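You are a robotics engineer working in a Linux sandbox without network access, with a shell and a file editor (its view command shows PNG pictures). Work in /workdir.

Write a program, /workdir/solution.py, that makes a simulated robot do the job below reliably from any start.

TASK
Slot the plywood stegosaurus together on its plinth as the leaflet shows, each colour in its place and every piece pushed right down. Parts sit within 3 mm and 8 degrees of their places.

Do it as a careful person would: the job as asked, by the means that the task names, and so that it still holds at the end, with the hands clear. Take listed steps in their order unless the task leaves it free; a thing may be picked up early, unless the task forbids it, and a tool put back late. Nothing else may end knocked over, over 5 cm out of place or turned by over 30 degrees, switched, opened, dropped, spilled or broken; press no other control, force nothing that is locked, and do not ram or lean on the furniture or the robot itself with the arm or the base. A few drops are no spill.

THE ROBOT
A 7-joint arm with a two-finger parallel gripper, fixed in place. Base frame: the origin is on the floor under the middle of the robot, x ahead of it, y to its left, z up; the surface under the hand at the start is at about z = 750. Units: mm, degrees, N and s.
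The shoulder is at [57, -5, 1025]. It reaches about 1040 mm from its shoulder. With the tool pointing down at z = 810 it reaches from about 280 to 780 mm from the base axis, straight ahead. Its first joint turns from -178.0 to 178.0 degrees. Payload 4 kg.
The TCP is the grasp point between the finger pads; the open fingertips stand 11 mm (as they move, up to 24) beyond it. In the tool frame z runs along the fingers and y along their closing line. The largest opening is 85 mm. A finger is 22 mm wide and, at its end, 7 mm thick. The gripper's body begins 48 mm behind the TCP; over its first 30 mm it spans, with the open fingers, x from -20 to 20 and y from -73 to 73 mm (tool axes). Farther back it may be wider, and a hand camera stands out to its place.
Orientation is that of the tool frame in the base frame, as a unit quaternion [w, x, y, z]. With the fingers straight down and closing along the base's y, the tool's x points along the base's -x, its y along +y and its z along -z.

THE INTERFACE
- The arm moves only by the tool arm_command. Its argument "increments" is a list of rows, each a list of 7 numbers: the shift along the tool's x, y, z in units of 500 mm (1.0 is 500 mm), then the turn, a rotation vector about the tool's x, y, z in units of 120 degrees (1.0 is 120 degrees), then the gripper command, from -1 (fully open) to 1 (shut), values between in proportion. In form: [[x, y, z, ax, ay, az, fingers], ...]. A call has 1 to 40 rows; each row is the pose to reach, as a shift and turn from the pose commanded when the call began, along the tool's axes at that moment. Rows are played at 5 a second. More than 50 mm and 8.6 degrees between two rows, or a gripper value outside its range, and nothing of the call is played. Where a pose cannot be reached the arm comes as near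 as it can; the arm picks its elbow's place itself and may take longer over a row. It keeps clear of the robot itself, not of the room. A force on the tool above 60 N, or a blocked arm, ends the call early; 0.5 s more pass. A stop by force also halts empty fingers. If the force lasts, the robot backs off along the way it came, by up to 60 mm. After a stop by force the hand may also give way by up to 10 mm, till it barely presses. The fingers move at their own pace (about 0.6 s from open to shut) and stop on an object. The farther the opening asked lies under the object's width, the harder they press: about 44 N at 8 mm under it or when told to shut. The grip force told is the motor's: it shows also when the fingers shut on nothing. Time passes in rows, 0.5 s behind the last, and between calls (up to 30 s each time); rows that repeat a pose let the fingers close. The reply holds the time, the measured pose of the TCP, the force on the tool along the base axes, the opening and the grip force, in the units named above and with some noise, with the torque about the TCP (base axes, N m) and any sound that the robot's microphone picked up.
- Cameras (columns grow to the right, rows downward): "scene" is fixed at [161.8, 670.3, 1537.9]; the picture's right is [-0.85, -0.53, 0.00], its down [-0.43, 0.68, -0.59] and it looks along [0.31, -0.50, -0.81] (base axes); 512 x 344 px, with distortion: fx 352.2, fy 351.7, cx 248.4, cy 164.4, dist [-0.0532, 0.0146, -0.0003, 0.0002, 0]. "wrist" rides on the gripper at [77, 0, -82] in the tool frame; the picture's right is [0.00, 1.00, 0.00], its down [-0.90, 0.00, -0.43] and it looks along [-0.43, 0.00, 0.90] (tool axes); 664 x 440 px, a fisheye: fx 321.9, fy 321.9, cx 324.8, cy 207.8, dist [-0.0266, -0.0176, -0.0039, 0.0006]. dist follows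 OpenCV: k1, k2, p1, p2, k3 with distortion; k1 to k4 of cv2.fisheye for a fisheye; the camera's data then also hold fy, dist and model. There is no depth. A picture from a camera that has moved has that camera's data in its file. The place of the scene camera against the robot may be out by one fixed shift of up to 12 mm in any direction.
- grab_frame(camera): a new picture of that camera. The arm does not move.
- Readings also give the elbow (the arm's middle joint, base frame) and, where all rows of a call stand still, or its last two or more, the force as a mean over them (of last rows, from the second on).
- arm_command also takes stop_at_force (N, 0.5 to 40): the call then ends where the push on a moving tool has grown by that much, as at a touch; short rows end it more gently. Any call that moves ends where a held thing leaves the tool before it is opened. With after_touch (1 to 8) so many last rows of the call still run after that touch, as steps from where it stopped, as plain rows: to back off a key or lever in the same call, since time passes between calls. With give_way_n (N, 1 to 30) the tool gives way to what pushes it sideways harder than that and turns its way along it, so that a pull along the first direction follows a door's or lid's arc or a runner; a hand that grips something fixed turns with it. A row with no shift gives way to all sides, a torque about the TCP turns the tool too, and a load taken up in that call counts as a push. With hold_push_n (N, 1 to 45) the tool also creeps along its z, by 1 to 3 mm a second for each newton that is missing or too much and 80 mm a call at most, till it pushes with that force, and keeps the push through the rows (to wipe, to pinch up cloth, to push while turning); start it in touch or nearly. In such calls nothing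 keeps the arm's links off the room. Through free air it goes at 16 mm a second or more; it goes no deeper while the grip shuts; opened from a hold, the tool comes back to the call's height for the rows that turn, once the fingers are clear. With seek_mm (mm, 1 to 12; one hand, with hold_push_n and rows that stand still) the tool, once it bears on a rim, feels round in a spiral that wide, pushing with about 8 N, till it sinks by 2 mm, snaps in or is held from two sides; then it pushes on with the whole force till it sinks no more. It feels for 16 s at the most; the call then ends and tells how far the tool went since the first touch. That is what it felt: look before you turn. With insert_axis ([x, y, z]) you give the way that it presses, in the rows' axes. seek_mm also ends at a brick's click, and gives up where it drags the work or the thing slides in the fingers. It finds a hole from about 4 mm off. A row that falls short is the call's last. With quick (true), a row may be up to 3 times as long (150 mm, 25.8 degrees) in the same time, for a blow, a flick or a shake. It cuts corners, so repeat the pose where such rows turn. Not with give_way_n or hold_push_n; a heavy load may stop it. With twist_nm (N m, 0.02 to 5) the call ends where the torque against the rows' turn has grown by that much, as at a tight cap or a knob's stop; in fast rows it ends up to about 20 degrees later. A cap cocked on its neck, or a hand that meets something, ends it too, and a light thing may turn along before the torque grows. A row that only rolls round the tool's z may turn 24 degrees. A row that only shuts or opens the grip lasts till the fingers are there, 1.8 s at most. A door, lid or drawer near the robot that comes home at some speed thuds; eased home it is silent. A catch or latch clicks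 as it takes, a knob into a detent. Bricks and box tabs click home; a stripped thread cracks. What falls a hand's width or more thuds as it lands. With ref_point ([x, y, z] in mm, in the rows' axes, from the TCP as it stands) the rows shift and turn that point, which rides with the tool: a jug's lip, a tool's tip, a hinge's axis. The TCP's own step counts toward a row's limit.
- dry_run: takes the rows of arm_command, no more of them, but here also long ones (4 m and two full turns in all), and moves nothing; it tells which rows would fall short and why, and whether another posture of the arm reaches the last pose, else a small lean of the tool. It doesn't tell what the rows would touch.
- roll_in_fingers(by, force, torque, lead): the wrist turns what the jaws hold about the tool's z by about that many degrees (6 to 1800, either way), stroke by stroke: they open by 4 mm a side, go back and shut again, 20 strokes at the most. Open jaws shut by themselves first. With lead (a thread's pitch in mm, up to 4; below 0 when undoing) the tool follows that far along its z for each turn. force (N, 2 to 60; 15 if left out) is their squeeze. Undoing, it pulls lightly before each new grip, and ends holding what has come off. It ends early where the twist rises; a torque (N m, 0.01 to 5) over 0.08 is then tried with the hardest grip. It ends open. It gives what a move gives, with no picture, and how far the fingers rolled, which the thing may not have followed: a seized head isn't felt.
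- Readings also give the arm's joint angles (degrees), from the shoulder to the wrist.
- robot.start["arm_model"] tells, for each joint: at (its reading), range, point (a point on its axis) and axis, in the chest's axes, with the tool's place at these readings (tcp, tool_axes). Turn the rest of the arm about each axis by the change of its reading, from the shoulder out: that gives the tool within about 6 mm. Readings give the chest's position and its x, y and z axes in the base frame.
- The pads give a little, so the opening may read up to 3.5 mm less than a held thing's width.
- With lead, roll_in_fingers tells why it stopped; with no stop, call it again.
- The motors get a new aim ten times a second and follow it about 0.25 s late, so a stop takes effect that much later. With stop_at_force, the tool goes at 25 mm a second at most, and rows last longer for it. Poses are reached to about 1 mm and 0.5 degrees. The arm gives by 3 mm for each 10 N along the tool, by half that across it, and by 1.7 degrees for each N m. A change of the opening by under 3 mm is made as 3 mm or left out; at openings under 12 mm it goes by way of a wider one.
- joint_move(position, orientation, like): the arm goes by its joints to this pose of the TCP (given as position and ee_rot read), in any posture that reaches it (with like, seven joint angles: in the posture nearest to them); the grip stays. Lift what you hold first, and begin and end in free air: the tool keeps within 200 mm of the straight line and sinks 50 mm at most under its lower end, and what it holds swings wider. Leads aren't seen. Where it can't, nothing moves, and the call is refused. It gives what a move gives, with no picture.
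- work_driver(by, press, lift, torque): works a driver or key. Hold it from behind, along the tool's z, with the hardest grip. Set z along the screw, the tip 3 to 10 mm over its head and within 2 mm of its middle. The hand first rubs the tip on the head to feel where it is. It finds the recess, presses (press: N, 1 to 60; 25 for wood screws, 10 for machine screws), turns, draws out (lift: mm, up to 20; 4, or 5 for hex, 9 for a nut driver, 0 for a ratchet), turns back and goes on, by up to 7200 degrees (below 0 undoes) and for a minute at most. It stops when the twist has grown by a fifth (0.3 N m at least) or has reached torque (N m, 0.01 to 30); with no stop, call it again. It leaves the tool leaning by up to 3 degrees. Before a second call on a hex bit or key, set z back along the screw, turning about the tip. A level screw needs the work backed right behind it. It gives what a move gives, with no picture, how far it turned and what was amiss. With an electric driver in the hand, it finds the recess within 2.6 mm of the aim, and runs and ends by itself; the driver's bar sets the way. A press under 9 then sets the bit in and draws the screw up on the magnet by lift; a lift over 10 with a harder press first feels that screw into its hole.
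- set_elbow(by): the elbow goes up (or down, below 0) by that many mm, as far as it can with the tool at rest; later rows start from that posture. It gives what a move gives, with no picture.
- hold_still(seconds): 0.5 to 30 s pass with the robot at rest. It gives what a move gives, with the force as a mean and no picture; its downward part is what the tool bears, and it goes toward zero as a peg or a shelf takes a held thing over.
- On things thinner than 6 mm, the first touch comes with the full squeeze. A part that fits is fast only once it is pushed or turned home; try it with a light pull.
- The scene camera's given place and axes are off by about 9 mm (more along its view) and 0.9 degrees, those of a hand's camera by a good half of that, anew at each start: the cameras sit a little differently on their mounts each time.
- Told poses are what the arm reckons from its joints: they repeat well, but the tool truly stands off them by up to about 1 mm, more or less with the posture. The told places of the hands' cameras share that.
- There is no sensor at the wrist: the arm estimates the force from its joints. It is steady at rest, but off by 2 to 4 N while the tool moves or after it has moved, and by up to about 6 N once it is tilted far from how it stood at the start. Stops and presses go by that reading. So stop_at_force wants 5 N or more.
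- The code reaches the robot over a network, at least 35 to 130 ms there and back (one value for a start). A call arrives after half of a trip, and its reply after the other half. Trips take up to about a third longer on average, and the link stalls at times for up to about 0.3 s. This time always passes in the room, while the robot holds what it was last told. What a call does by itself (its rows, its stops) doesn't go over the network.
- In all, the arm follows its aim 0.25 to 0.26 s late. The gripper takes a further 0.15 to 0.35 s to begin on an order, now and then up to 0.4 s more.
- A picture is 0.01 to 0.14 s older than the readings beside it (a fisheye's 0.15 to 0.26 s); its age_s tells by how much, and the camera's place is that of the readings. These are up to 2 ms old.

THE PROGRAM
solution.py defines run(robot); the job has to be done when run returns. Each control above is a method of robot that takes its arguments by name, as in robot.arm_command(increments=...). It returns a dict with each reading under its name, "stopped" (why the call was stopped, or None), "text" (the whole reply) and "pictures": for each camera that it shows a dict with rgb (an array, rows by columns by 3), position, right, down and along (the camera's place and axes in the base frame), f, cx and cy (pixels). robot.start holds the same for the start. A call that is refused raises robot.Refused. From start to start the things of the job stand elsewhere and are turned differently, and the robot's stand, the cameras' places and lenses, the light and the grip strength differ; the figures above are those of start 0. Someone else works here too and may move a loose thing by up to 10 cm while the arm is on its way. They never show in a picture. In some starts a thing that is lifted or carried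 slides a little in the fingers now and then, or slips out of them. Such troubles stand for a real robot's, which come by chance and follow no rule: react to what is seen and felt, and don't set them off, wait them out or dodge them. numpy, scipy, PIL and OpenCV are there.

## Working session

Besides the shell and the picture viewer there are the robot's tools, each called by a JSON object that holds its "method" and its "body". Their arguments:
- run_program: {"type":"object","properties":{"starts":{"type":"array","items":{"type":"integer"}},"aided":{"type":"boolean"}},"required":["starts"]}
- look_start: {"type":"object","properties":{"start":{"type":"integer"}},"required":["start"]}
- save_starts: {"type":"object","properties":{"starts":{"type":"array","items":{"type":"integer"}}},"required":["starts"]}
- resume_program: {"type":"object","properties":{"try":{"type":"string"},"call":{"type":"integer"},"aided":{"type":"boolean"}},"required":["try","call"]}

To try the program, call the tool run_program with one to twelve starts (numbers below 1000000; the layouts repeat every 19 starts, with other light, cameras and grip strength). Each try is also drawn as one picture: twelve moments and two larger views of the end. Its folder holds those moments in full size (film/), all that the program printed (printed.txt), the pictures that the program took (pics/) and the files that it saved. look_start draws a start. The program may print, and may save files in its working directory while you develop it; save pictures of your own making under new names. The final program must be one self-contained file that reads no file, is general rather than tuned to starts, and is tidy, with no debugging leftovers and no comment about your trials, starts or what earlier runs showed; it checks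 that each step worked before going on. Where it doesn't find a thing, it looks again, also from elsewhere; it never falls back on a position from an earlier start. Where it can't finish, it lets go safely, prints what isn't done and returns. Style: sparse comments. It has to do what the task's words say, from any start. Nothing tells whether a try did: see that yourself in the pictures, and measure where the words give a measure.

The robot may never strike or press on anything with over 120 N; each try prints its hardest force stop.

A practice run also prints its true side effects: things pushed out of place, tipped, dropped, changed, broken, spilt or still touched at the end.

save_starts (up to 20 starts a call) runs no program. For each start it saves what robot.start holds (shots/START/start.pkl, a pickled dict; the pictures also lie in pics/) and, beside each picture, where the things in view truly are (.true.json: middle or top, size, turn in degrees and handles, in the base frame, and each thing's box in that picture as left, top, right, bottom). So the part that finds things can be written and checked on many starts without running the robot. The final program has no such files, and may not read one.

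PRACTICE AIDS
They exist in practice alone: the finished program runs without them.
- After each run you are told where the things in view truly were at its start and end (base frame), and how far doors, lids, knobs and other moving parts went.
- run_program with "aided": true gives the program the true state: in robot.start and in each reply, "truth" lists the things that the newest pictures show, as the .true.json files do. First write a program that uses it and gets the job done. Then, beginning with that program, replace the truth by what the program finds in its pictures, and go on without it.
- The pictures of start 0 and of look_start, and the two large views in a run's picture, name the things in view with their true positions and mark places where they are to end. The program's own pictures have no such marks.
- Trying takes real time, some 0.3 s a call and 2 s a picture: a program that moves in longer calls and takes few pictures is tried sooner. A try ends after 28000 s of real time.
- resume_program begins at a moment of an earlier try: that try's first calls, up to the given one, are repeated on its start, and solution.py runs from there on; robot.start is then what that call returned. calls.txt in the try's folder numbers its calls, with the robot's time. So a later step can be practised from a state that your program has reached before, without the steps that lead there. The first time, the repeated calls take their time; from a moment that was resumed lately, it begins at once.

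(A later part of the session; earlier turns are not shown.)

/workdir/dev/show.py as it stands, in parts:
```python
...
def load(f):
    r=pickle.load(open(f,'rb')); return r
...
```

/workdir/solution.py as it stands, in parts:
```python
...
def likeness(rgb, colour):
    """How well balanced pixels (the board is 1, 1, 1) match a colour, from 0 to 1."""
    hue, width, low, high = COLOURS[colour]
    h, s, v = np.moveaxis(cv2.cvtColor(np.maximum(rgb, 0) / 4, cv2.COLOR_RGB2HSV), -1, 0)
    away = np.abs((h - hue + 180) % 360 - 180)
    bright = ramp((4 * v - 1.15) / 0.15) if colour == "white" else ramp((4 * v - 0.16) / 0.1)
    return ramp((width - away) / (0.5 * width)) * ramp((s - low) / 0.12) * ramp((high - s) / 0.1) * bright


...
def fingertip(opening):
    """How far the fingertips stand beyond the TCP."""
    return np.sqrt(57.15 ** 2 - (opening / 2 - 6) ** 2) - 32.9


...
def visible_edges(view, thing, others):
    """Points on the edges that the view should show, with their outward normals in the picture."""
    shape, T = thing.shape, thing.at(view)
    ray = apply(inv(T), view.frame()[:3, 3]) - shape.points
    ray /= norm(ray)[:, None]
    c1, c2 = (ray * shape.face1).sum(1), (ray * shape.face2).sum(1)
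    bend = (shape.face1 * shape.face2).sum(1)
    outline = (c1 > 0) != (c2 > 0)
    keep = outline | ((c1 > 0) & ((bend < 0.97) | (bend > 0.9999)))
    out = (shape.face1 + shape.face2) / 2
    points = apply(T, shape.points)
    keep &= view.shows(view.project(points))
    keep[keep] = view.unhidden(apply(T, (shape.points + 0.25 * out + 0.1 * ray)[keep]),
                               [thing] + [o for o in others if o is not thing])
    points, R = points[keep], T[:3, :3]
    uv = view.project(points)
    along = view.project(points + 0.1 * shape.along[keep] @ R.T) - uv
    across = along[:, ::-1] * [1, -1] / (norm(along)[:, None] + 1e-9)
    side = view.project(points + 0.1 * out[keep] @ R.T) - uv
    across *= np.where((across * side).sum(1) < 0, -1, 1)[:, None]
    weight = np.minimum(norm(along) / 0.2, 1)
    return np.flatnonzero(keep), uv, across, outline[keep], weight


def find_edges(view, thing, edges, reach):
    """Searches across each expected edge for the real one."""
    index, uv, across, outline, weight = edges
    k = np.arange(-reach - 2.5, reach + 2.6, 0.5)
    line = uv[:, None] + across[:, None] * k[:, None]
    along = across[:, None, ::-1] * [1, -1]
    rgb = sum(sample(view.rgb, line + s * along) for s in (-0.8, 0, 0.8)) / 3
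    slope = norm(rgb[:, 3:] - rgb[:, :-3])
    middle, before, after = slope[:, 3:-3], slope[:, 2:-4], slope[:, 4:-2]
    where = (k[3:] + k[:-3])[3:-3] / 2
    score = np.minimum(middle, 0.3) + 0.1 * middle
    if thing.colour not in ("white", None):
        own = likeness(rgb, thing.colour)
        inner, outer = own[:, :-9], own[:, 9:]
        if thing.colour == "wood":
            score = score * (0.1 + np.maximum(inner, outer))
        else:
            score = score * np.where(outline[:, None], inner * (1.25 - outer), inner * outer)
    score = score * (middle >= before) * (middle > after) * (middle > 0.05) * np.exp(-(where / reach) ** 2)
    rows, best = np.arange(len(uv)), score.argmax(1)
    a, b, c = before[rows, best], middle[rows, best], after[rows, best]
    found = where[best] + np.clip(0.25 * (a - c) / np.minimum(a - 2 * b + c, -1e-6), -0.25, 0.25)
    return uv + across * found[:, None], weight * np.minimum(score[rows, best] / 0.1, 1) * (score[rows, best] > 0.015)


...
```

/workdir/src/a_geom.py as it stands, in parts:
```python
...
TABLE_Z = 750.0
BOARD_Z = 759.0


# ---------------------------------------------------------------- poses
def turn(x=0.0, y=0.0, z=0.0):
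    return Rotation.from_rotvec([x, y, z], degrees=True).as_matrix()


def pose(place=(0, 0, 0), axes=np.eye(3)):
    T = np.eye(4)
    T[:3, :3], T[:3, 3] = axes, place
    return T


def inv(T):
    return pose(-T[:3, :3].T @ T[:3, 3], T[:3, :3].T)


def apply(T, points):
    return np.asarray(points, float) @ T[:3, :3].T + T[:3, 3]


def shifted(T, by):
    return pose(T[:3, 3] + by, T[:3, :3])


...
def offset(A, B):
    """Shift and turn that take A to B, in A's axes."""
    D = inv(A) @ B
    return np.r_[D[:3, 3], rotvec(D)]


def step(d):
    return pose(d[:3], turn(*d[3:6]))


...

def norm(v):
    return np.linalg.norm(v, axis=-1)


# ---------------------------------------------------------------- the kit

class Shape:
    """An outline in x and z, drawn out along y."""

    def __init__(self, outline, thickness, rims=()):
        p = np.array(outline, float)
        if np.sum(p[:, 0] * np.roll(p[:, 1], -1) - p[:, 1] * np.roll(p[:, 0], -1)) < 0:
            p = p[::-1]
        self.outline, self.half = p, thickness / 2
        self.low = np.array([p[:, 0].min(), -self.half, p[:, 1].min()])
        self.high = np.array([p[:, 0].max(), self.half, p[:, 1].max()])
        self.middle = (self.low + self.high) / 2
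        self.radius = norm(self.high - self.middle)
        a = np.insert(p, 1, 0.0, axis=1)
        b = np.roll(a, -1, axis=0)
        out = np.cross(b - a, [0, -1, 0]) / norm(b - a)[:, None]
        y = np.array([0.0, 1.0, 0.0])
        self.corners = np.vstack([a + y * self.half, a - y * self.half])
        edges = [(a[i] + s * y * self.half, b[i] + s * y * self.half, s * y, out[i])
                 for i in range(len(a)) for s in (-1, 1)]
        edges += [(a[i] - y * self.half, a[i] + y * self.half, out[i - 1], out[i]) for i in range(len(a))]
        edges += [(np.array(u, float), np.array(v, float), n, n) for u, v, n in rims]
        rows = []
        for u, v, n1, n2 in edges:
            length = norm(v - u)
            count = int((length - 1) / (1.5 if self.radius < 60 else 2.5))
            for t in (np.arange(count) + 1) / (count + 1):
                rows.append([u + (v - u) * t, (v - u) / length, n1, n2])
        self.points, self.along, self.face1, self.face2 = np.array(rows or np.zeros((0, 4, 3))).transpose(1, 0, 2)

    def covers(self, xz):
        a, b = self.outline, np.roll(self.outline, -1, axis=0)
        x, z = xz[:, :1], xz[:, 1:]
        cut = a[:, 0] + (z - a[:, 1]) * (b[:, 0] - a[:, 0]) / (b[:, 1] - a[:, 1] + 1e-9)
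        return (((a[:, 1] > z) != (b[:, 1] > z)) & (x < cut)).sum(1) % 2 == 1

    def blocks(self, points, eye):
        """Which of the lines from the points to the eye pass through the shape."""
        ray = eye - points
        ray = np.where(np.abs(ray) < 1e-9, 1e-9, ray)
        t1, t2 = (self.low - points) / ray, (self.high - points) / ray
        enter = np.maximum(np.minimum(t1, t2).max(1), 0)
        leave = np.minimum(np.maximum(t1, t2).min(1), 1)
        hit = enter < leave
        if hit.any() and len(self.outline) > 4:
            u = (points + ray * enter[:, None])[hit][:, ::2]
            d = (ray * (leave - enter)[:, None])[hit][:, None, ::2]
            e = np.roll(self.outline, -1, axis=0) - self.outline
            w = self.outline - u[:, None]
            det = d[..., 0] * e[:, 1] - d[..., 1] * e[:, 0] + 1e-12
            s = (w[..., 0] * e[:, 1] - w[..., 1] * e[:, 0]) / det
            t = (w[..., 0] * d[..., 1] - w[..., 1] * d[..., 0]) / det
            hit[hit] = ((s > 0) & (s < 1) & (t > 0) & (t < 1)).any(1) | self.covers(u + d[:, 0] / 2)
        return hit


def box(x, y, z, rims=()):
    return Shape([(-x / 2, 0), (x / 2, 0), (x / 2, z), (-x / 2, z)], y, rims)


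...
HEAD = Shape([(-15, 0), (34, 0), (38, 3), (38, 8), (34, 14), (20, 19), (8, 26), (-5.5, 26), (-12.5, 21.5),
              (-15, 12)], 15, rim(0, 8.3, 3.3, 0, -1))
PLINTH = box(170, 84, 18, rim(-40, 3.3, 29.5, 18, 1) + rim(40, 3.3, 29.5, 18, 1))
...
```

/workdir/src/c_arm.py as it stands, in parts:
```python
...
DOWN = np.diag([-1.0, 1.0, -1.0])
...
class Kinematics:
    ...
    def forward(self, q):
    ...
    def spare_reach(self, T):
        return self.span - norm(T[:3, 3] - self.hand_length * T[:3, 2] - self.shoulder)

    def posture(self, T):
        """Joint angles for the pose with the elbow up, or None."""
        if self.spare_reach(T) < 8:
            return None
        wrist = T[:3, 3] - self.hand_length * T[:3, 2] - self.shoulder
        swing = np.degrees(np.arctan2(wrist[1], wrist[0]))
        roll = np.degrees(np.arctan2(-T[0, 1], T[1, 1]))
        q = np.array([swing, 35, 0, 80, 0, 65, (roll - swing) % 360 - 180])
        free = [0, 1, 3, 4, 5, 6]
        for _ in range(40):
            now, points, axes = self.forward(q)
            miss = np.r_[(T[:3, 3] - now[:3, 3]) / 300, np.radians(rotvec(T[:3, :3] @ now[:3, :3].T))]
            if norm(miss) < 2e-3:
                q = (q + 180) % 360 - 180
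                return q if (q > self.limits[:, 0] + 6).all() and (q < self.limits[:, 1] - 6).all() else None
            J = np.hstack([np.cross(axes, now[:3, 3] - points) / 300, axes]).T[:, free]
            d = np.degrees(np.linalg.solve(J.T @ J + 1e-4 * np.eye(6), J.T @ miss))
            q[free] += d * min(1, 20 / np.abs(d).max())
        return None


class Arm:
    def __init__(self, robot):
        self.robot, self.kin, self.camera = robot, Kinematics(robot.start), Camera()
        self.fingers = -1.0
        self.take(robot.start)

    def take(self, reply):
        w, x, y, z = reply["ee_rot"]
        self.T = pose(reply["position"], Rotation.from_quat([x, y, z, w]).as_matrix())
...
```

View /workdir/v/a.png

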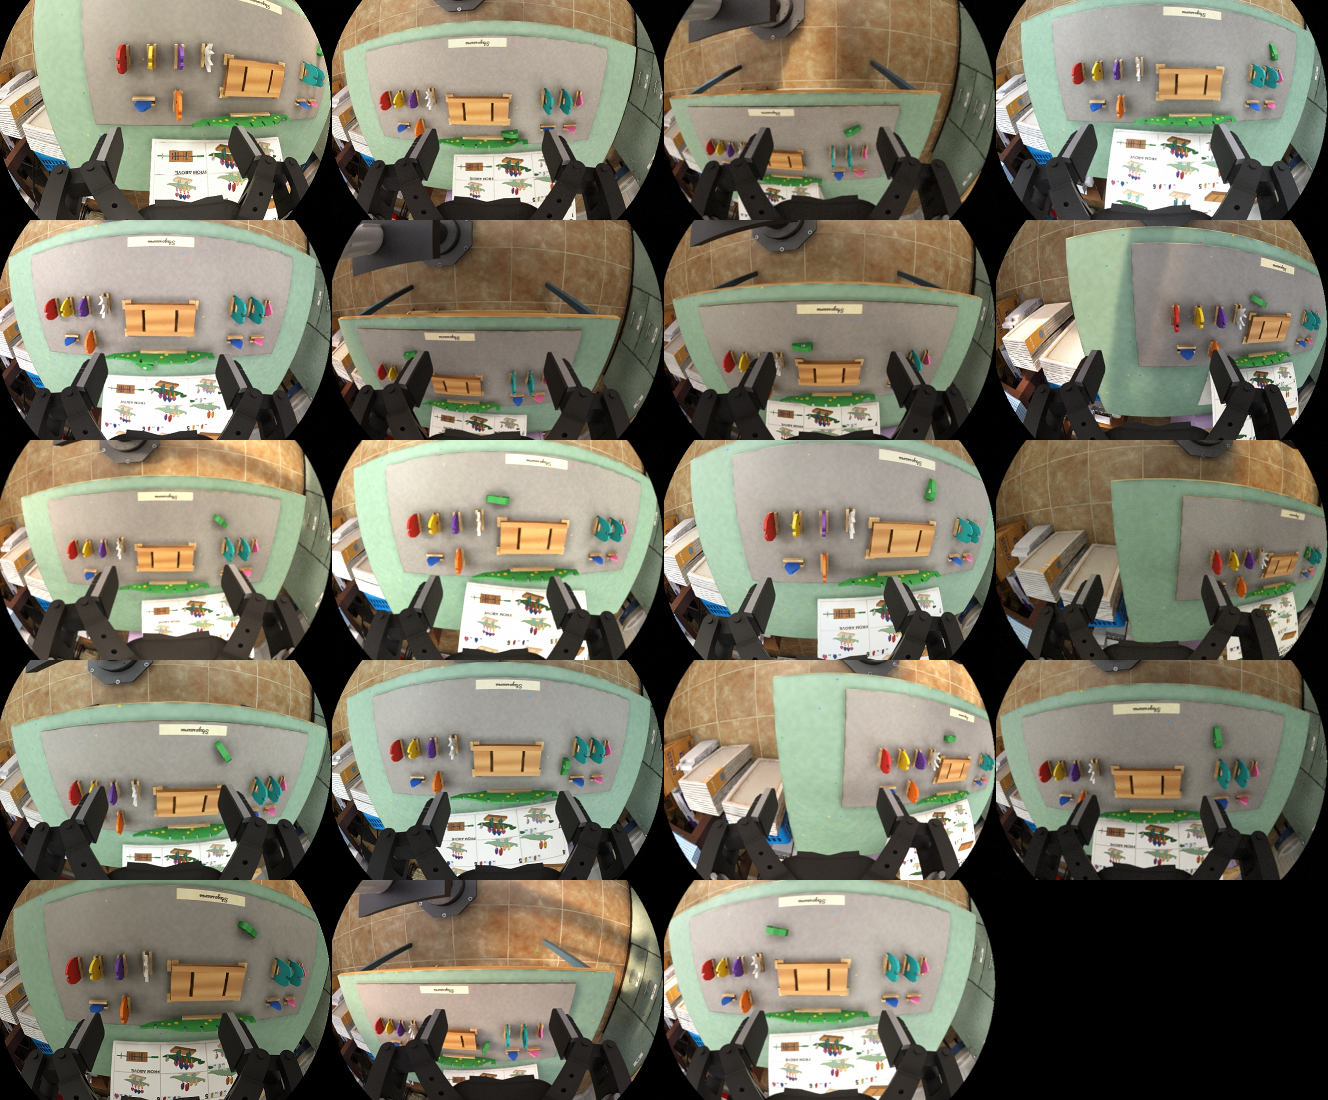

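```bash
cd /workdir; python -c "
from dev.lib import *
np.set_printoptions(precision=4)
st=load('shots/0/start.pkl'); p=st['pictures']['wrist']; print({k:v for k,v in p.items() if k!='rgb'})
for n in range(1,40,3):
    v=V(7,n); M=inv(v.tool)@v.told
    print(offset(np.eye(4),M), v.picture['position'], v.picture['right'], v.picture.get('age_s'))
"
```

```text
{'position': array([ 426.3,   32.1, 1083.7]), 'right': array([0.0005, 1.    , 0.0008]), 'down': array([ 0.9021, -0.0007,  0.4316]), 'along': array([ 0.4316,  0.0005, -0.9021]), 'f': 321.9, 'cx': 324.8, 'cy': 207.8, 'fy': 321.9, 'dist': array([-0.0266, -0.0176, -0.0039,  0.0006]), 'model': 'fisheye', 'age_s': 0.208}
[ 76.944    0.0077 -80.187  -19.9587 -20.0306  88.3784] [556.6 435.  962.3] [-0.0022 -1.      0.0012] 0.189
[ 76.9629  -0.2111 -80.1499 -19.8745 -19.881   88.389 ] [597.  206.4 924.1] [ 0.0041 -1.      0.0059] 0.202
[ 76.6612  -0.3267 -79.9491 -19.8513 -20.0181  88.4375] [556.8 491.4 906.9] [ 0.0007 -1.      0.0024] 0.203
[ 76.8402  -0.3242 -80.5561 -19.8137 -20.0038  88.4212] [597.9 285.8 962. ] [ 0.001  -1.      0.0021] 0.209
[ 76.7866   0.3401 -80.208  -19.911  -19.9422  88.4499] [520.  317.9 966.4] [ 1.     -0.0011  0.0041] 0.194
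[ 76.901    0.0614 -80.2    -19.8712 -19.8838  88.4118] [557.5  -0.4 954. ] [ 0.0057 -1.     -0.0001] 0.207
[ 76.7481  -0.173  -80.489  -19.8094 -19.9704  88.378 ] [596.3 304.1 974.3] [-0.0081 -1.     -0.0038] 0.205
[ 76.9217  -0.1292 -80.2932 -19.9345 -20.0334  88.3856] [657.4  54.7 901.4] [ 0.0017 -1.     -0.007 ] 0.2
[ 76.6816  -0.7816 -80.0381 -19.9532 -19.9153  88.3696] [ 597.6  264.9 1018. ] [ 0.0004 -1.     -0.0056] 0.195
[ 76.5606  -0.3    -80.247  -19.8561 -19.9825  88.3274] [597.4 114.7 979. ] [ 0.0007 -1.     -0.0016] 0.217
[ 76.943   -0.3967 -80.3736 -20.0537 -19.8831  88.3543] [579.  537.1 942.6] [1.     0.0037 0.0003] 0.216
[ 77.1825   0.0264 -80.4888 -19.9996 -19.9129  88.3945] [519.2 343.3 998.9] [ 1.      0.0057 -0.0005] 0.205
[ 76.3866  -0.4991 -80.3781 -19.8266 -19.9813  88.4066] [444.6 504.6 867.4] [-0.4848 -0.8746  0.0018] 0.199
```

```bash
cd /workdir; mkdir -p old && cp -r src old/src_v1
python - <<'EOF'
s=open('src/a_geom.py').read()
s=s.replace('''        self.points, self.along, self.face1, self.face2 = np.array(rows or np.zeros((0, 4, 3))).transpose(1, 0, 2)
''','''        self.points, self.along, self.face1, self.face2 = np.array(rows or np.zeros((0, 4, 3))).transpose(1, 0, 2)
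        spread = np.random.default_rng(0).uniform(self.low, self.high, (600, 3))
        self.inner = spread[self.covers(spread[:, ::2])]
''')
s=s.replace('''            count = int((length - 1) / (1.5 if self.radius < 60 else 2.5))''','''            count = int((length - 1) / np.clip(self.radius / 50, 1.5, 8))''')
open('src/a_geom.py','w').write(s)
EOF
cat > src/b_see.py <<'EOF'


# ---------------------------------------------------------------- things

HAND = "hand"
CAMERA_PLACE = np.array([77.0, 0.0, -82.0])


class Thing:
    """T is its pose on what it rides on: the hand, another thing or nothing."""

    def __init__(self, name, shape, colour, T=None):
        self.name, self.shape, self.colour, self.T, self.on = name, shape, colour, T, None

    def at(self, view=None):
        if self.on is None:
            return self.T
        return (view.tool if self.on is HAND else self.on.at(view)) @ self.T

    def root(self):
        return self.on.root() if isinstance(self.on, Thing) else self

    def middle(self):
        return apply(self.at(), self.shape.middle)


def fingertip(opening):
    """How far the fingertips stand beyond the TCP."""
    return np.sqrt(57.15 ** 2 - (opening / 2 - 6) ** 2) - 32.9


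def hand_boxes(opening):
    """Low and high corners in the tool frame: first the fingers, then the palm, then camera and wrist."""
    tip, y = fingertip(opening), opening / 2
    finger = [((-11, y, tip - 38), (11, y + 7.5, tip)), ((-9, y, tip - 40), (9, y + 14, tip - 12)),
              ((-14, y, tip - 50), (14, y + 24, tip - 30)), ((-20, y * 0.6, -80), (20, y + 33, tip - 44)),
              ((-20, 0, -100), (20, 73, -46))]
    other = [((a[0], -b[1], a[2]), (b[0], -a[1], b[2])) for a, b in finger]
    rest = [((-38, -45, -150), (38, 45, -72)), ((35, -40, -125), (118, 40, -66)), ((-48, -48, -340), (88, 48, -140))]
    return np.array([b for pair in zip(finger, other) for b in pair] + rest, float)


# ---------------------------------------------------------------- seeing

# hue, its tolerance, least and most saturation, once the board is made grey
COLOURS = {
    "red": (4, 10, 0.55, 2), "orange": (24, 10, 0.62, 2), "yellow": (51, 13, 0.58, 2),
    "green": (126, 20, 0.40, 2), "teal": (181, 16, 0.42, 2), "blue": (220, 15, 0.45, 2),
    "purple": (266, 18, 0.33, 2), "pink": (331, 15, 0.27, 2), "wood": (33, 10, 0.36, 0.72),
    "white": (0, 999, -1, 0.17),
}


def ramp(x):
    return np.clip(x + 0.5, 0, 1)


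def likeness(rgb, colour):
    """How well balanced pixels (the board is 1, 1, 1) match a colour, from 0 to 1."""
    hue, width, low, high = COLOURS[colour]
    h, s, v = np.moveaxis(cv2.cvtColor(np.maximum(rgb, 0) / 4, cv2.COLOR_RGB2HSV), -1, 0)
    away = np.abs((h - hue + 180) % 360 - 180)
    bright = ramp((4 * v - 1.15) / 0.15) if colour == "white" else ramp((4 * v - 0.16) / 0.1)
    return ramp((width - away) / (0.5 * width)) * ramp((s - low) / 0.12) * ramp((high - s) / 0.1) * bright


def sample(image, uv):
    flat = np.asarray(uv, np.float32).reshape(-1, 2)
    count = len(flat)
    flat = np.resize(flat, (count // 512 + 1, 512, 2))
    got = cv2.remap(image, flat[..., 0].copy(), flat[..., 1].copy(), cv2.INTER_LINEAR)
    return got.reshape(-1, *image.shape[2:])[:count].reshape(*np.shape(uv)[:-1], *image.shape[2:])


class View:
    """A picture of the hand camera. mount, shared by all views, is how the camera sits off its told place."""

    def __init__(self, picture, mount, tool, opening):
        self.picture, self.mount, self.tool, self.opening = picture, mount, tool, opening
        axes = np.array([picture["right"], picture["down"], picture["along"]], float).T
        self.told = pose(picture["position"], Rotation.from_matrix(axes).as_matrix())
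        self.error = np.zeros(6)
        rgb = np.asarray(picture["rgb"], np.float32)
        self.size = np.array(rgb.shape[1::-1])
        self.rgb = rgb / self.grey(rgb)
        self.hand = np.zeros(rgb.shape[:2], np.uint8)
        for low, high in hand_boxes(opening)[:-2]:
            self.paint(self.hand, apply(tool, low + (high - low) * LATTICE))
        self.hand = cv2.dilate(self.hand, np.ones((5, 5), np.uint8))

    @staticmethod
    def grey(rgb):
        px = rgb[::3, ::3].reshape(-1, 3)
        px = px[(px.max(1) < 240) & (px.min(1) > 75)]
        grey = np.array([170, 162, 151], np.float32)
        for limit in (0.2, 0.14, 0.1, 0.1):
            q = px / grey
            plain = px[1 - q.min(1) / q.max(1) < limit]
            if len(plain) > 100:
                grey = np.median(plain, axis=0)
        return grey

    def frame(self):
        T = self.told @ self.mount
        return pose(T[:3, 3] + self.error[:3], turn(*self.error[3:]) @ T[:3, :3])

    def project(self, points):
        p, k = self.picture, self.picture["dist"]
        q = apply(inv(self.frame()), points)
        r = np.hypot(q[..., 0], q[..., 1]) + 1e-9
        t = np.minimum(np.arctan2(r, q[..., 2]), 1.3)
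        d = t * np.polyval([k[3], k[2], k[1], k[0], 1], t * t)
        return q[..., :2] * (d / r)[..., None] * [p["f"], p["fy"]] + [p["cx"], p["cy"]]

    def shows(self, uv, margin=4):
        inside = ((uv > margin) & (uv < self.size - margin)).all(-1)
        return inside & (norm(uv - [self.picture["cx"], self.picture["cy"]]) < self.size[0] * 0.49 - margin)

    def paint(self, mask, points):
        cv2.fillConvexPoly(mask, cv2.convexHull(self.project(points).round().astype(np.int32)), 1)

    def unhidden(self, points, things):
        eye = self.frame()[:3, 3]
        ray = eye - points
        ray /= norm(ray)[:, None]
        seen = np.ones(len(points), bool)
        back = inv(self.tool)
        local, lens = apply(back, points), apply(back, eye)
        for low, high in hand_boxes(self.opening)[:-2]:
            enter, leave = crossing(local, lens - local, low - [1.2, 0, 0], high + [1.2, 0, 1])
            seen &= enter >= leave
        for thing in things:
            T = thing.at(self)
            near = seen & (norm(np.cross(apply(T, thing.shape.middle) - points, ray)) < thing.shape.radius)
            if near.any():
                back = inv(T)
                seen[near] = ~thing.shape.blocks(apply(back, points[near]), apply(back, eye))
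        return seen


def visible_edges(view, thing, others):
    """Points on the edges that the view should show, with their outward normals in the picture."""
    shape, T = thing.shape, thing.at(view)
    ray = apply(inv(T), view.frame()[:3, 3]) - shape.points
    ray /= norm(ray)[:, None]
    c1, c2 = (ray * shape.face1).sum(1), (ray * shape.face2).sum(1)
    bend = (shape.face1 * shape.face2).sum(1)
    outline = (c1 > 0) != (c2 > 0)
    keep = outline | ((c1 > 0) & ((bend < 0.97) | (bend > 0.9999)))
    out = (shape.face1 + shape.face2) / 2
    points = apply(T, shape.points)
    keep &= view.shows(view.project(points))
    if keep.any():
        keep[keep] = view.unhidden(apply(T, (shape.points + 0.25 * out + 0.1 * ray)[keep]),
                                   [thing] + [o for o in others if o is not thing])
    points, R = points[keep], T[:3, :3]
    uv = view.project(points)
    along = view.project(points + 0.1 * shape.along[keep] @ R.T) - uv
    across = along[:, ::-1] * [1, -1] / (norm(along)[:, None] + 1e-9)
    side = view.project(points + 0.1 * out[keep] @ R.T) - uv
    across *= np.where((across * side).sum(1) < 0, -1, 1)[:, None]
    weight = np.minimum(norm(along) / 0.2, 1)
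    return np.flatnonzero(keep), uv, across, outline[keep], weight


def find_edges(view, thing, edges, reach):
    """Searches across each expected edge for the real one."""
    _, uv, across, outline, weight = edges
    k = np.arange(-reach - 2.5, reach + 2.6, 0.5)
    line = uv[:, None] + across[:, None] * k[:, None]
    along = across[:, None, ::-1] * [1, -1]
    rgb = sum(sample(view.rgb, line + s * along) for s in (-0.8, 0, 0.8)) / 3
    slope = norm(rgb[:, 3:] - rgb[:, :-3])
    middle, before, after = slope[:, 3:-3], slope[:, 2:-4], slope[:, 4:-2]
    where = (k[3:] + k[:-3])[3:-3] / 2
    score = np.minimum(middle, 0.3) + 0.1 * middle
    if thing.colour != "white":
        own = likeness(rgb, thing.colour)
        inner, outer = own[:, :-9], own[:, 9:]
        if thing.colour == "wood":
            score = score * (0.1 + np.maximum(inner, outer))
        else:
            score = score * np.where(outline[:, None], inner * (1.25 - outer), inner * outer)
    score = score * (middle >= before) * (middle > after) * (middle > 0.05) * np.exp(-(where / reach) ** 2)
    rows, best = np.arange(len(uv)), score.argmax(1)
    a, b, c = before[rows, best], middle[rows, best], after[rows, best]
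    found = where[best] + np.clip(0.25 * (a - c) / np.minimum(a - 2 * b + c, -1e-6), -0.25, 0.25)
    return uv + across * found[:, None], weight * np.minimum(score[rows, best] / 0.1, 1) * (score[rows, best] > 0.015)


MOUNT_PLAY = np.array([10, 10, 10, 1.0, 1.0, 1.0])
ARM_PLAY = np.array([0.25, 0.25, 0.25, 0.04, 0.04, 0.04])


def fit(views, plays, others, reaches=(6, 4, 2.5, 1.5), calibrate=False):
    """Moves the things in plays, with all that sits on them, till their edges lie on those in the views."""
    roots = list(plays)
    members = [(i, t) for i, root in enumerate(roots)
               for t in [root] + [o for o in others if o is not root and o.root() is root]]
    mount, first = views[0].mount, 6 * len(roots)
    spread = [plays[t] for t in roots] + ([MOUNT_PLAY] + [ARM_PLAY] * len(views)) * calibrate
    spread = np.maximum(np.concatenate(spread), 1e-3)
    moved = np.zeros(len(spread))
    if calibrate:
        moved[first:] = np.r_[offset(np.eye(4), mount), np.ravel([v.error for v in views])]
    for reach in reaches:
        matches = []
        for j, view in enumerate(views):
            for i, thing in members:
                edges = visible_edges(view, thing, others)
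                if len(edges[0]) > 3:
                    local = apply(inv(roots[i].at(view)) @ thing.at(view), thing.shape.points[edges[0]])
                    matches.append((j, i, local, edges[2], *find_edges(view, thing, edges, reach)))
        for _ in range(3):
            H, g = np.diag(spread ** -2), moved / spread ** 2
            for j, i, local, across, target, weight in matches:
                view, T = views[j], roots[i].at(views[j])
                points = apply(T, local)
                uv = view.project(points + 0.01 * np.eye(4, 3)[:, None])
                miss = ((uv[3] - target) * across).sum(1)
                pull = 100 * ((uv[:3] - uv[3]) * across).sum(2).T
                J = [pull @ T[:3, :3], np.radians(np.cross(local, pull @ T[:3, :3]))]
                columns = np.arange(6) + 6 * i
                if calibrate:
                    C = view.frame()
                    swing = -np.radians(np.cross(points - C[:3, 3], pull))
                    J += [-pull @ C[:3, :3], swing @ C[:3, :3], -pull, swing]
                    columns = np.r_[columns, np.arange(6) + first, np.arange(6) + first + 6 + 6 * j]
                J = np.hstack(J)
                w = weight / (1 + (miss / (0.3 * reach)) ** 2) / max(1.0, reach / 4) ** 2
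                H[np.ix_(columns, columns)] += (J.T * w) @ J
                g[columns] += J.T @ (w * miss)
            d = -np.linalg.solve(H, g)
            moved += d
            d = d.reshape(-1, 6)
            for root, change in zip(roots, d):
                root.T = root.T @ step(change)
            if calibrate:
                mount[:] = mount @ step(d[len(roots)])
                for view, change in zip(views, d[len(roots) + 1:]):
                    view.error += change


def agreement(views, thing, others):
    """The share of the thing's outline that the views bear out."""
    good, total = 0.0, 2.0
    for view in views:
        edges = visible_edges(view, thing, others)
        if len(edges[0]) > 3:
            target, weight = find_edges(view, thing, edges, 2)
            use = edges[4] * (edges[3] | (thing.colour == "wood"))
            good += (use * (weight > 0) * (norm(target - edges[1]) < 1.25)).sum()
            total += use.sum()
    return good / total


# ---------------------------------------------------------------- searching

AREA = np.array([[200.0, -400.0], [950.0, 800.0]])
STANDING_PLAY = np.array([4, 4, 0.3, 0.3, 0.3, 5])
FREE_PLAY = np.array([4, 4, 4, 4, 4, 4])


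class Evidence:
    """Tells for points in space what share of the views shows a colour there, known things aside."""

    def __init__(self, views, colour, known):
        self.views, self.maps = views, []
        for view in views:
            hidden = view.hand.copy()
            for thing in known:
                view.paint(hidden, apply(thing.at(view), thing.shape.points))
            self.maps.append(np.dstack([likeness(view.rgb, colour), np.ones(hidden.shape)]).astype(np.float32)
                             * (1 - hidden[..., None]))

    def level(self, low, high, cell, z):
        x, y = np.meshgrid(np.arange(low[0], high[0], cell), np.arange(low[1], high[1], cell), indexing="ij")
        points = np.dstack([x, y, np.full_like(x, z)])
        total = 0.0
        for view, image in zip(self.views, self.maps):
            uv = view.project(points)
            total = total + sample(image, uv) * view.shows(uv)[..., None]
        return total[..., 0] / (total[..., 1] + 0.05 * len(self.views))

    def patches(self, heights, cell=3.0):
        """Connected patches of the colour at these heights, as ground points, the largest first."""
        filled = np.max([self.level(*AREA, cell, z) for z in heights], axis=0) > 0.55
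        count, labels = cv2.connectedComponents(cv2.dilate(filled.astype(np.uint8), np.ones((3, 3), np.uint8)))
        patches = [AREA[0] + cell * np.argwhere(filled & (labels == i)) for i in range(1, count)]
        return sorted((p for p in patches if len(p) > 5), key=len, reverse=True)

    def placings(self, shape, centre, rests):
        """For each way of resting, the pose near the centre that the colour fills best."""
        cell, slack = 2.5, int(max(5, shape.radius / 10))
        half = int(shape.radius / cell) + slack + 2
        levels, found = {}, []
        yaws = np.linspace(0, 360, int(1.2 * shape.radius), endpoint=False)
        shifts = np.mgrid[-slack:slack + 1, -slack:slack + 1].reshape(2, -1).T
        for rest in rests:
            points = apply(rest, shape.inner[:70])
            rows = np.round((points[:, 2] - BOARD_Z - 3) / 4.5).astype(int)
            for row in set(rows) - set(levels):
                levels[row] = self.level(centre - half * cell, centre + (half + 0.5) * cell, cell,
                                         BOARD_Z + 3 + 4.5 * row)
            stack = np.array([levels[row] for row in rows], np.float32)
            scores = []
            for yaw in yaws:
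                at = np.round(points @ turn(z=yaw)[:2].T / cell).astype(int)[:, None] + shifts + half
                scores.append(stack[np.arange(len(rows))[:, None], at[..., 0], at[..., 1]].mean(0))
            i, j = np.unravel_index(np.argmax(scores), np.shape(scores))
            found.append((scores[i][j], pose((*(centre + cell * shifts[j]), 0), turn(z=yaws[i])) @ rest))
        return sorted(found, key=lambda f: -f[0])


def resting(shape, R, ground=BOARD_Z):
    """The pose in which the shape, so turned, lies on the ground with its middle over the origin."""
    middle = R @ shape.middle
    return pose((-middle[0], -middle[1], ground - (shape.corners @ R[2]).min()), R)


def rests(shape):
    if shape is PLINTH:
        return [resting(shape, np.eye(3))]
    ways = [np.eye(3), turn(x=90), turn(x=-90)] + [turn(y=a) for a in (-90, 155, 180) if shape is HEAD]
    return [resting(shape, R, ground) for ground in (BOARD_Z, TABLE_Z) for R in ways]


def search(views, thing, known):
    """Looks for the thing anywhere in the views; gives its pose or None."""
    shape, evidence = thing.shape, Evidence(views, thing.colour, known)
    best, most = None, 0.55
    for patch in evidence.patches((TABLE_Z + 3, BOARD_Z + 3, BOARD_Z + 16))[:12]:
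        centre, size = cv2.minEnclosingCircle(patch.astype(np.float32))
        if not 0.25 * shape.radius < size < 1.6 * shape.radius:
            continue
        placings = evidence.placings(shape, np.array(centre), rests(shape))
        for fill, T in placings[:4]:
            if fill > max(0.4, placings[0][0] - 0.15):
                trial = Thing(thing.name, shape, thing.colour, T)
                fit(views, {trial: STANDING_PLAY if shape is PLINTH else FREE_PLAY}, known)
                share = agreement(views, trial, known)
                log("      trial", thing.name, round(fill, 2), round(share, 2), trial.middle(), trial.T[2, :3])
                if share > most:
                    best, most = trial.T, share
        if most > 0.75:
            break
    return best
EOF
python - <<'EOF'
s=open('/workdir/src/a_geom.py').read()
old=s[s.index("        ray = eye - points\n"):s.index("        hit = enter < leave")]
s=s.replace(old,"        ray = eye - points\n        enter, leave = crossing(points, ray, self.low, self.high)\n")
s=s.replace('''def norm(v):
    return np.linalg.norm(v, axis=-1)
''','''def norm(v):
    return np.linalg.norm(v, axis=-1)


def crossing(points, ray, low, high):
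    """The shares of each ray at which it enters and leaves a box."""
    ray = np.where(np.abs(ray) < 1e-9, 1e-9, ray)
    t1, t2 = (low - points) / ray, (high - points) / ray
    return np.maximum(np.minimum(t1, t2).max(1), 0), np.minimum(np.maximum(t1, t2).min(1), 1)
''')
s=s.replace("BOARD_Z = 759.0\n","BOARD_Z = 759.0\nLATTICE = np.mgrid[0:1:4j, 0:1:4j, 0:1:4j].reshape(3, -1).T\n")
open('/workdir/src/a_geom.py','w').write(s)
s=open('/workdir/src/c_arm.py').read()
s=s[:s.index("class Arm:")]
s=s.replace('''        free = [0, 1, 3, 4, 5, 6]''','''        free = [0, 1, 3, 4, 5, 6]''')
s=s.rstrip()+'''

    def within_reach(self, T):
        inward = (self.shoulder - T[:3, 3]) * [1, 1, 0]
        for _ in range(100):
            if self.spare_reach(T) > 12:
                break
            T = shifted(T, 4 * inward / norm(inward))
        return T

    def sweep(self, A, B):
        """A way from A to B that the joints can follow, or None."""
        a, b = self.posture(A), self.posture(B)
        if a is None or b is None:
            return None
        if np.abs(b - a).max() < 12:
            return [A, B]
        return [A] + [self.forward(a + (b - a) * s)[0] for s in np.linspace(0, 1, 9)[1:-1]] + [B]


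def facing(yaw, lean=0.0):
    """Tool axes: turned about the vertical, then leaning so that the camera rises."""
    return turn(z=yaw) @ DOWN @ turn(y=lean)


def paced(way, pace):
    """Poses along the way, about pace mm apart, with an easy start and end."""
    legs = [offset(A, B) for A, B in zip(way, way[1:])]
    cost = np.cumsum([0] + [max(norm(d[:3]) / pace, norm(d[3:]) / 7, 1e-6) for d in legs])
    count = int(np.ceil(cost[-1]))
    speed = np.r_[0.5, np.ones(count - 1), 0.5] if count > 2 else np.ones(count)
    marks = np.interp(np.cumsum(speed) / speed.sum() * cost[-1], cost, np.arange(len(way)))
    return [way[int(m)] @ step(legs[int(m)] * (m % 1)) for m in marks[:-1]] + [way[-1]]


class Arm:
    """tool is the measured pose, aim the one last commanded."""

    def __init__(self, robot):
        self.robot, self.kin = robot, Kinematics(robot.start)
        self.mount, self.fingers = np.eye(4), -1.0
        self.random = np.random.default_rng(0)
        self.take(robot.start)
        self.aim = self.tool

    def take(self, reply):
        w, x, y, z = reply["ee_rot"]
        self.tool = pose(reply["position"], Rotation.from_quat([x, y, z, w]).as_matrix())
        self.force = np.array(reply["contact_force"], float)
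        self.opening, self.joints = reply["opening"], np.array(reply["joint angles"], float)
        self.stopped = reply["stopped"]
        note(self, reply)

    def play(self, poses, **options):
        """Goes through the poses; tells whether it got to the last."""
        while poses:
            steps = [offset(self.aim, T) for T in poses[:40]]
            far = [i for i, d in enumerate(steps) if norm(d[:3]) > 480 or norm(d[3:]) > 115]
            count = far[0] if far else len(steps)
            rows = [[float(v) for v in (*(d[:3] / 500), *(d[3:] / 120), self.fingers)] for d in steps[:count]]
            self.take(self.robot.arm_command(increments=rows, **options))
            self.aim, poses = poses[count - 1], poses[count:]
            miss = offset(self.aim, self.tool)
            if self.stopped or norm(miss[:3]) > 5 or norm(miss[3:]) > 2:
                self.aim = self.tool
                return False
        return True

    def go(self, T, pace=35.0, rest=0, **options):
        return self.play(paced([self.aim, T], pace) + [T] * rest, **options)

    def settle(self, T, within=0.4):
        """The joints stick by some tenths of a millimetre, so come at the pose anew till it is met."""
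        self.go(T, rest=3)
        for tries in range(9):
            miss = self.tool[:3, 3] - T[:3, 3]
            if norm(miss * [1, 1, 0.4]) < within * (1 + tries / 8):
                break
            self.aim = shifted(self.aim, 0.3 * miss)
            angle = self.random.uniform(0, 2 * np.pi)
            aside = shifted(T, [1.5 * np.cos(angle), 1.5 * np.sin(angle), 1.0])
            self.play([aside] * 2 + [T] * 4)

    def swing(self, T):
        x, y, z, w = Rotation.from_matrix(T[:3, :3]).as_quat()
        self.take(self.robot.joint_move(position=T[:3, 3].tolist(), orientation=[float(v) for v in (w, x, y, z)],
                                        like=self.kin.posture(T).tolist()))
        self.aim = self.tool if self.stopped else T

    def set_fingers(self, opening):
        self.fingers = 1 - 2 * opening / 85
        self.play([self.aim] * 3)

    def look(self):
        picture = self.robot.grab_frame(camera="wrist")["pictures"]["wrist"]
        view = View(picture, self.mount, self.tool, self.opening)
        keep(view)
        return view
'''
open('/workdir/src/c_arm.py','w').write(s)
EOF
cat > dev/hooks.py <<'EOF'
import pickle, time
np.set_printoptions(suppress=True, linewidth=200, precision=2)
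KNOWN = ["time_s","position","ee_rot","contact_force","torque","opening","finger_force","joint angles","elbow","chest position","chest axes","joints allow a turn about the tool's z of", "mean force"]
_n = [0, 0, None]
def log(*a): print(*a)
def note(arm, reply):
    _n[1] += 1
    print("    c%d" % (_n[1] - 1), arm.tool[:3, 3].round(1), arm.force, arm.opening, reply["time_s"], arm.joints[[2, 6]], [l for l in reply["text"].split("\n") if l.split(":")[0] not in KNOWN] or "")
def keep(view):
    _n[0] += 1; _n[1] += 1
    print("    view", _n[0], "cpu %.1f" % time.process_time())
    pickle.dump(dict(pictures=dict(wrist=view.picture), tool=view.tool, opening=view.opening, mount=view.mount.copy()), open(f"view{_n[0]}.pkl", "wb"))
EOF
cat > dev/x_survey.py <<'EOF'
def run(robot):
    arm = Arm(robot)
    def eye(p, yaw, lean):
        R = facing(yaw, lean); return arm.kin.within_reach(pose(p - R @ CAMERA_PLACE, R))
    def visit(T):
        arm.play(paced(arm.kin.sweep(arm.aim, T), 40) + [T] * 4); arm.look()
    arm.swing(eye(np.array([560., 230, 1140]), 180, 20)); arm.go(arm.aim, rest=2); arm.look()
    truth = robot.grab_frame(camera="wrist")["truth"]
    P = [np.array(t["centre"]) for t in truth if "plinth" in t["name"]][0] * [1, 1, 0]
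    visit(eye(P + [0, 20, 1110], 270, 10))
    visit(eye(P + [0, -20, 1110], 90, 10))
    visit(eye(P + [40, 220, 1060], 180, 20))
    visit(eye(P + [-60, 0, 1100], 180, 45))
    visit(eye(P + [40, -220, 1060], 180, 20))
    arm.take(robot.set_elbow(by=100))
EOF
cat src/*.py dev/hooks.py dev/x_survey.py > solution.py; python -c "import solution"
```

```text
(no output)
```

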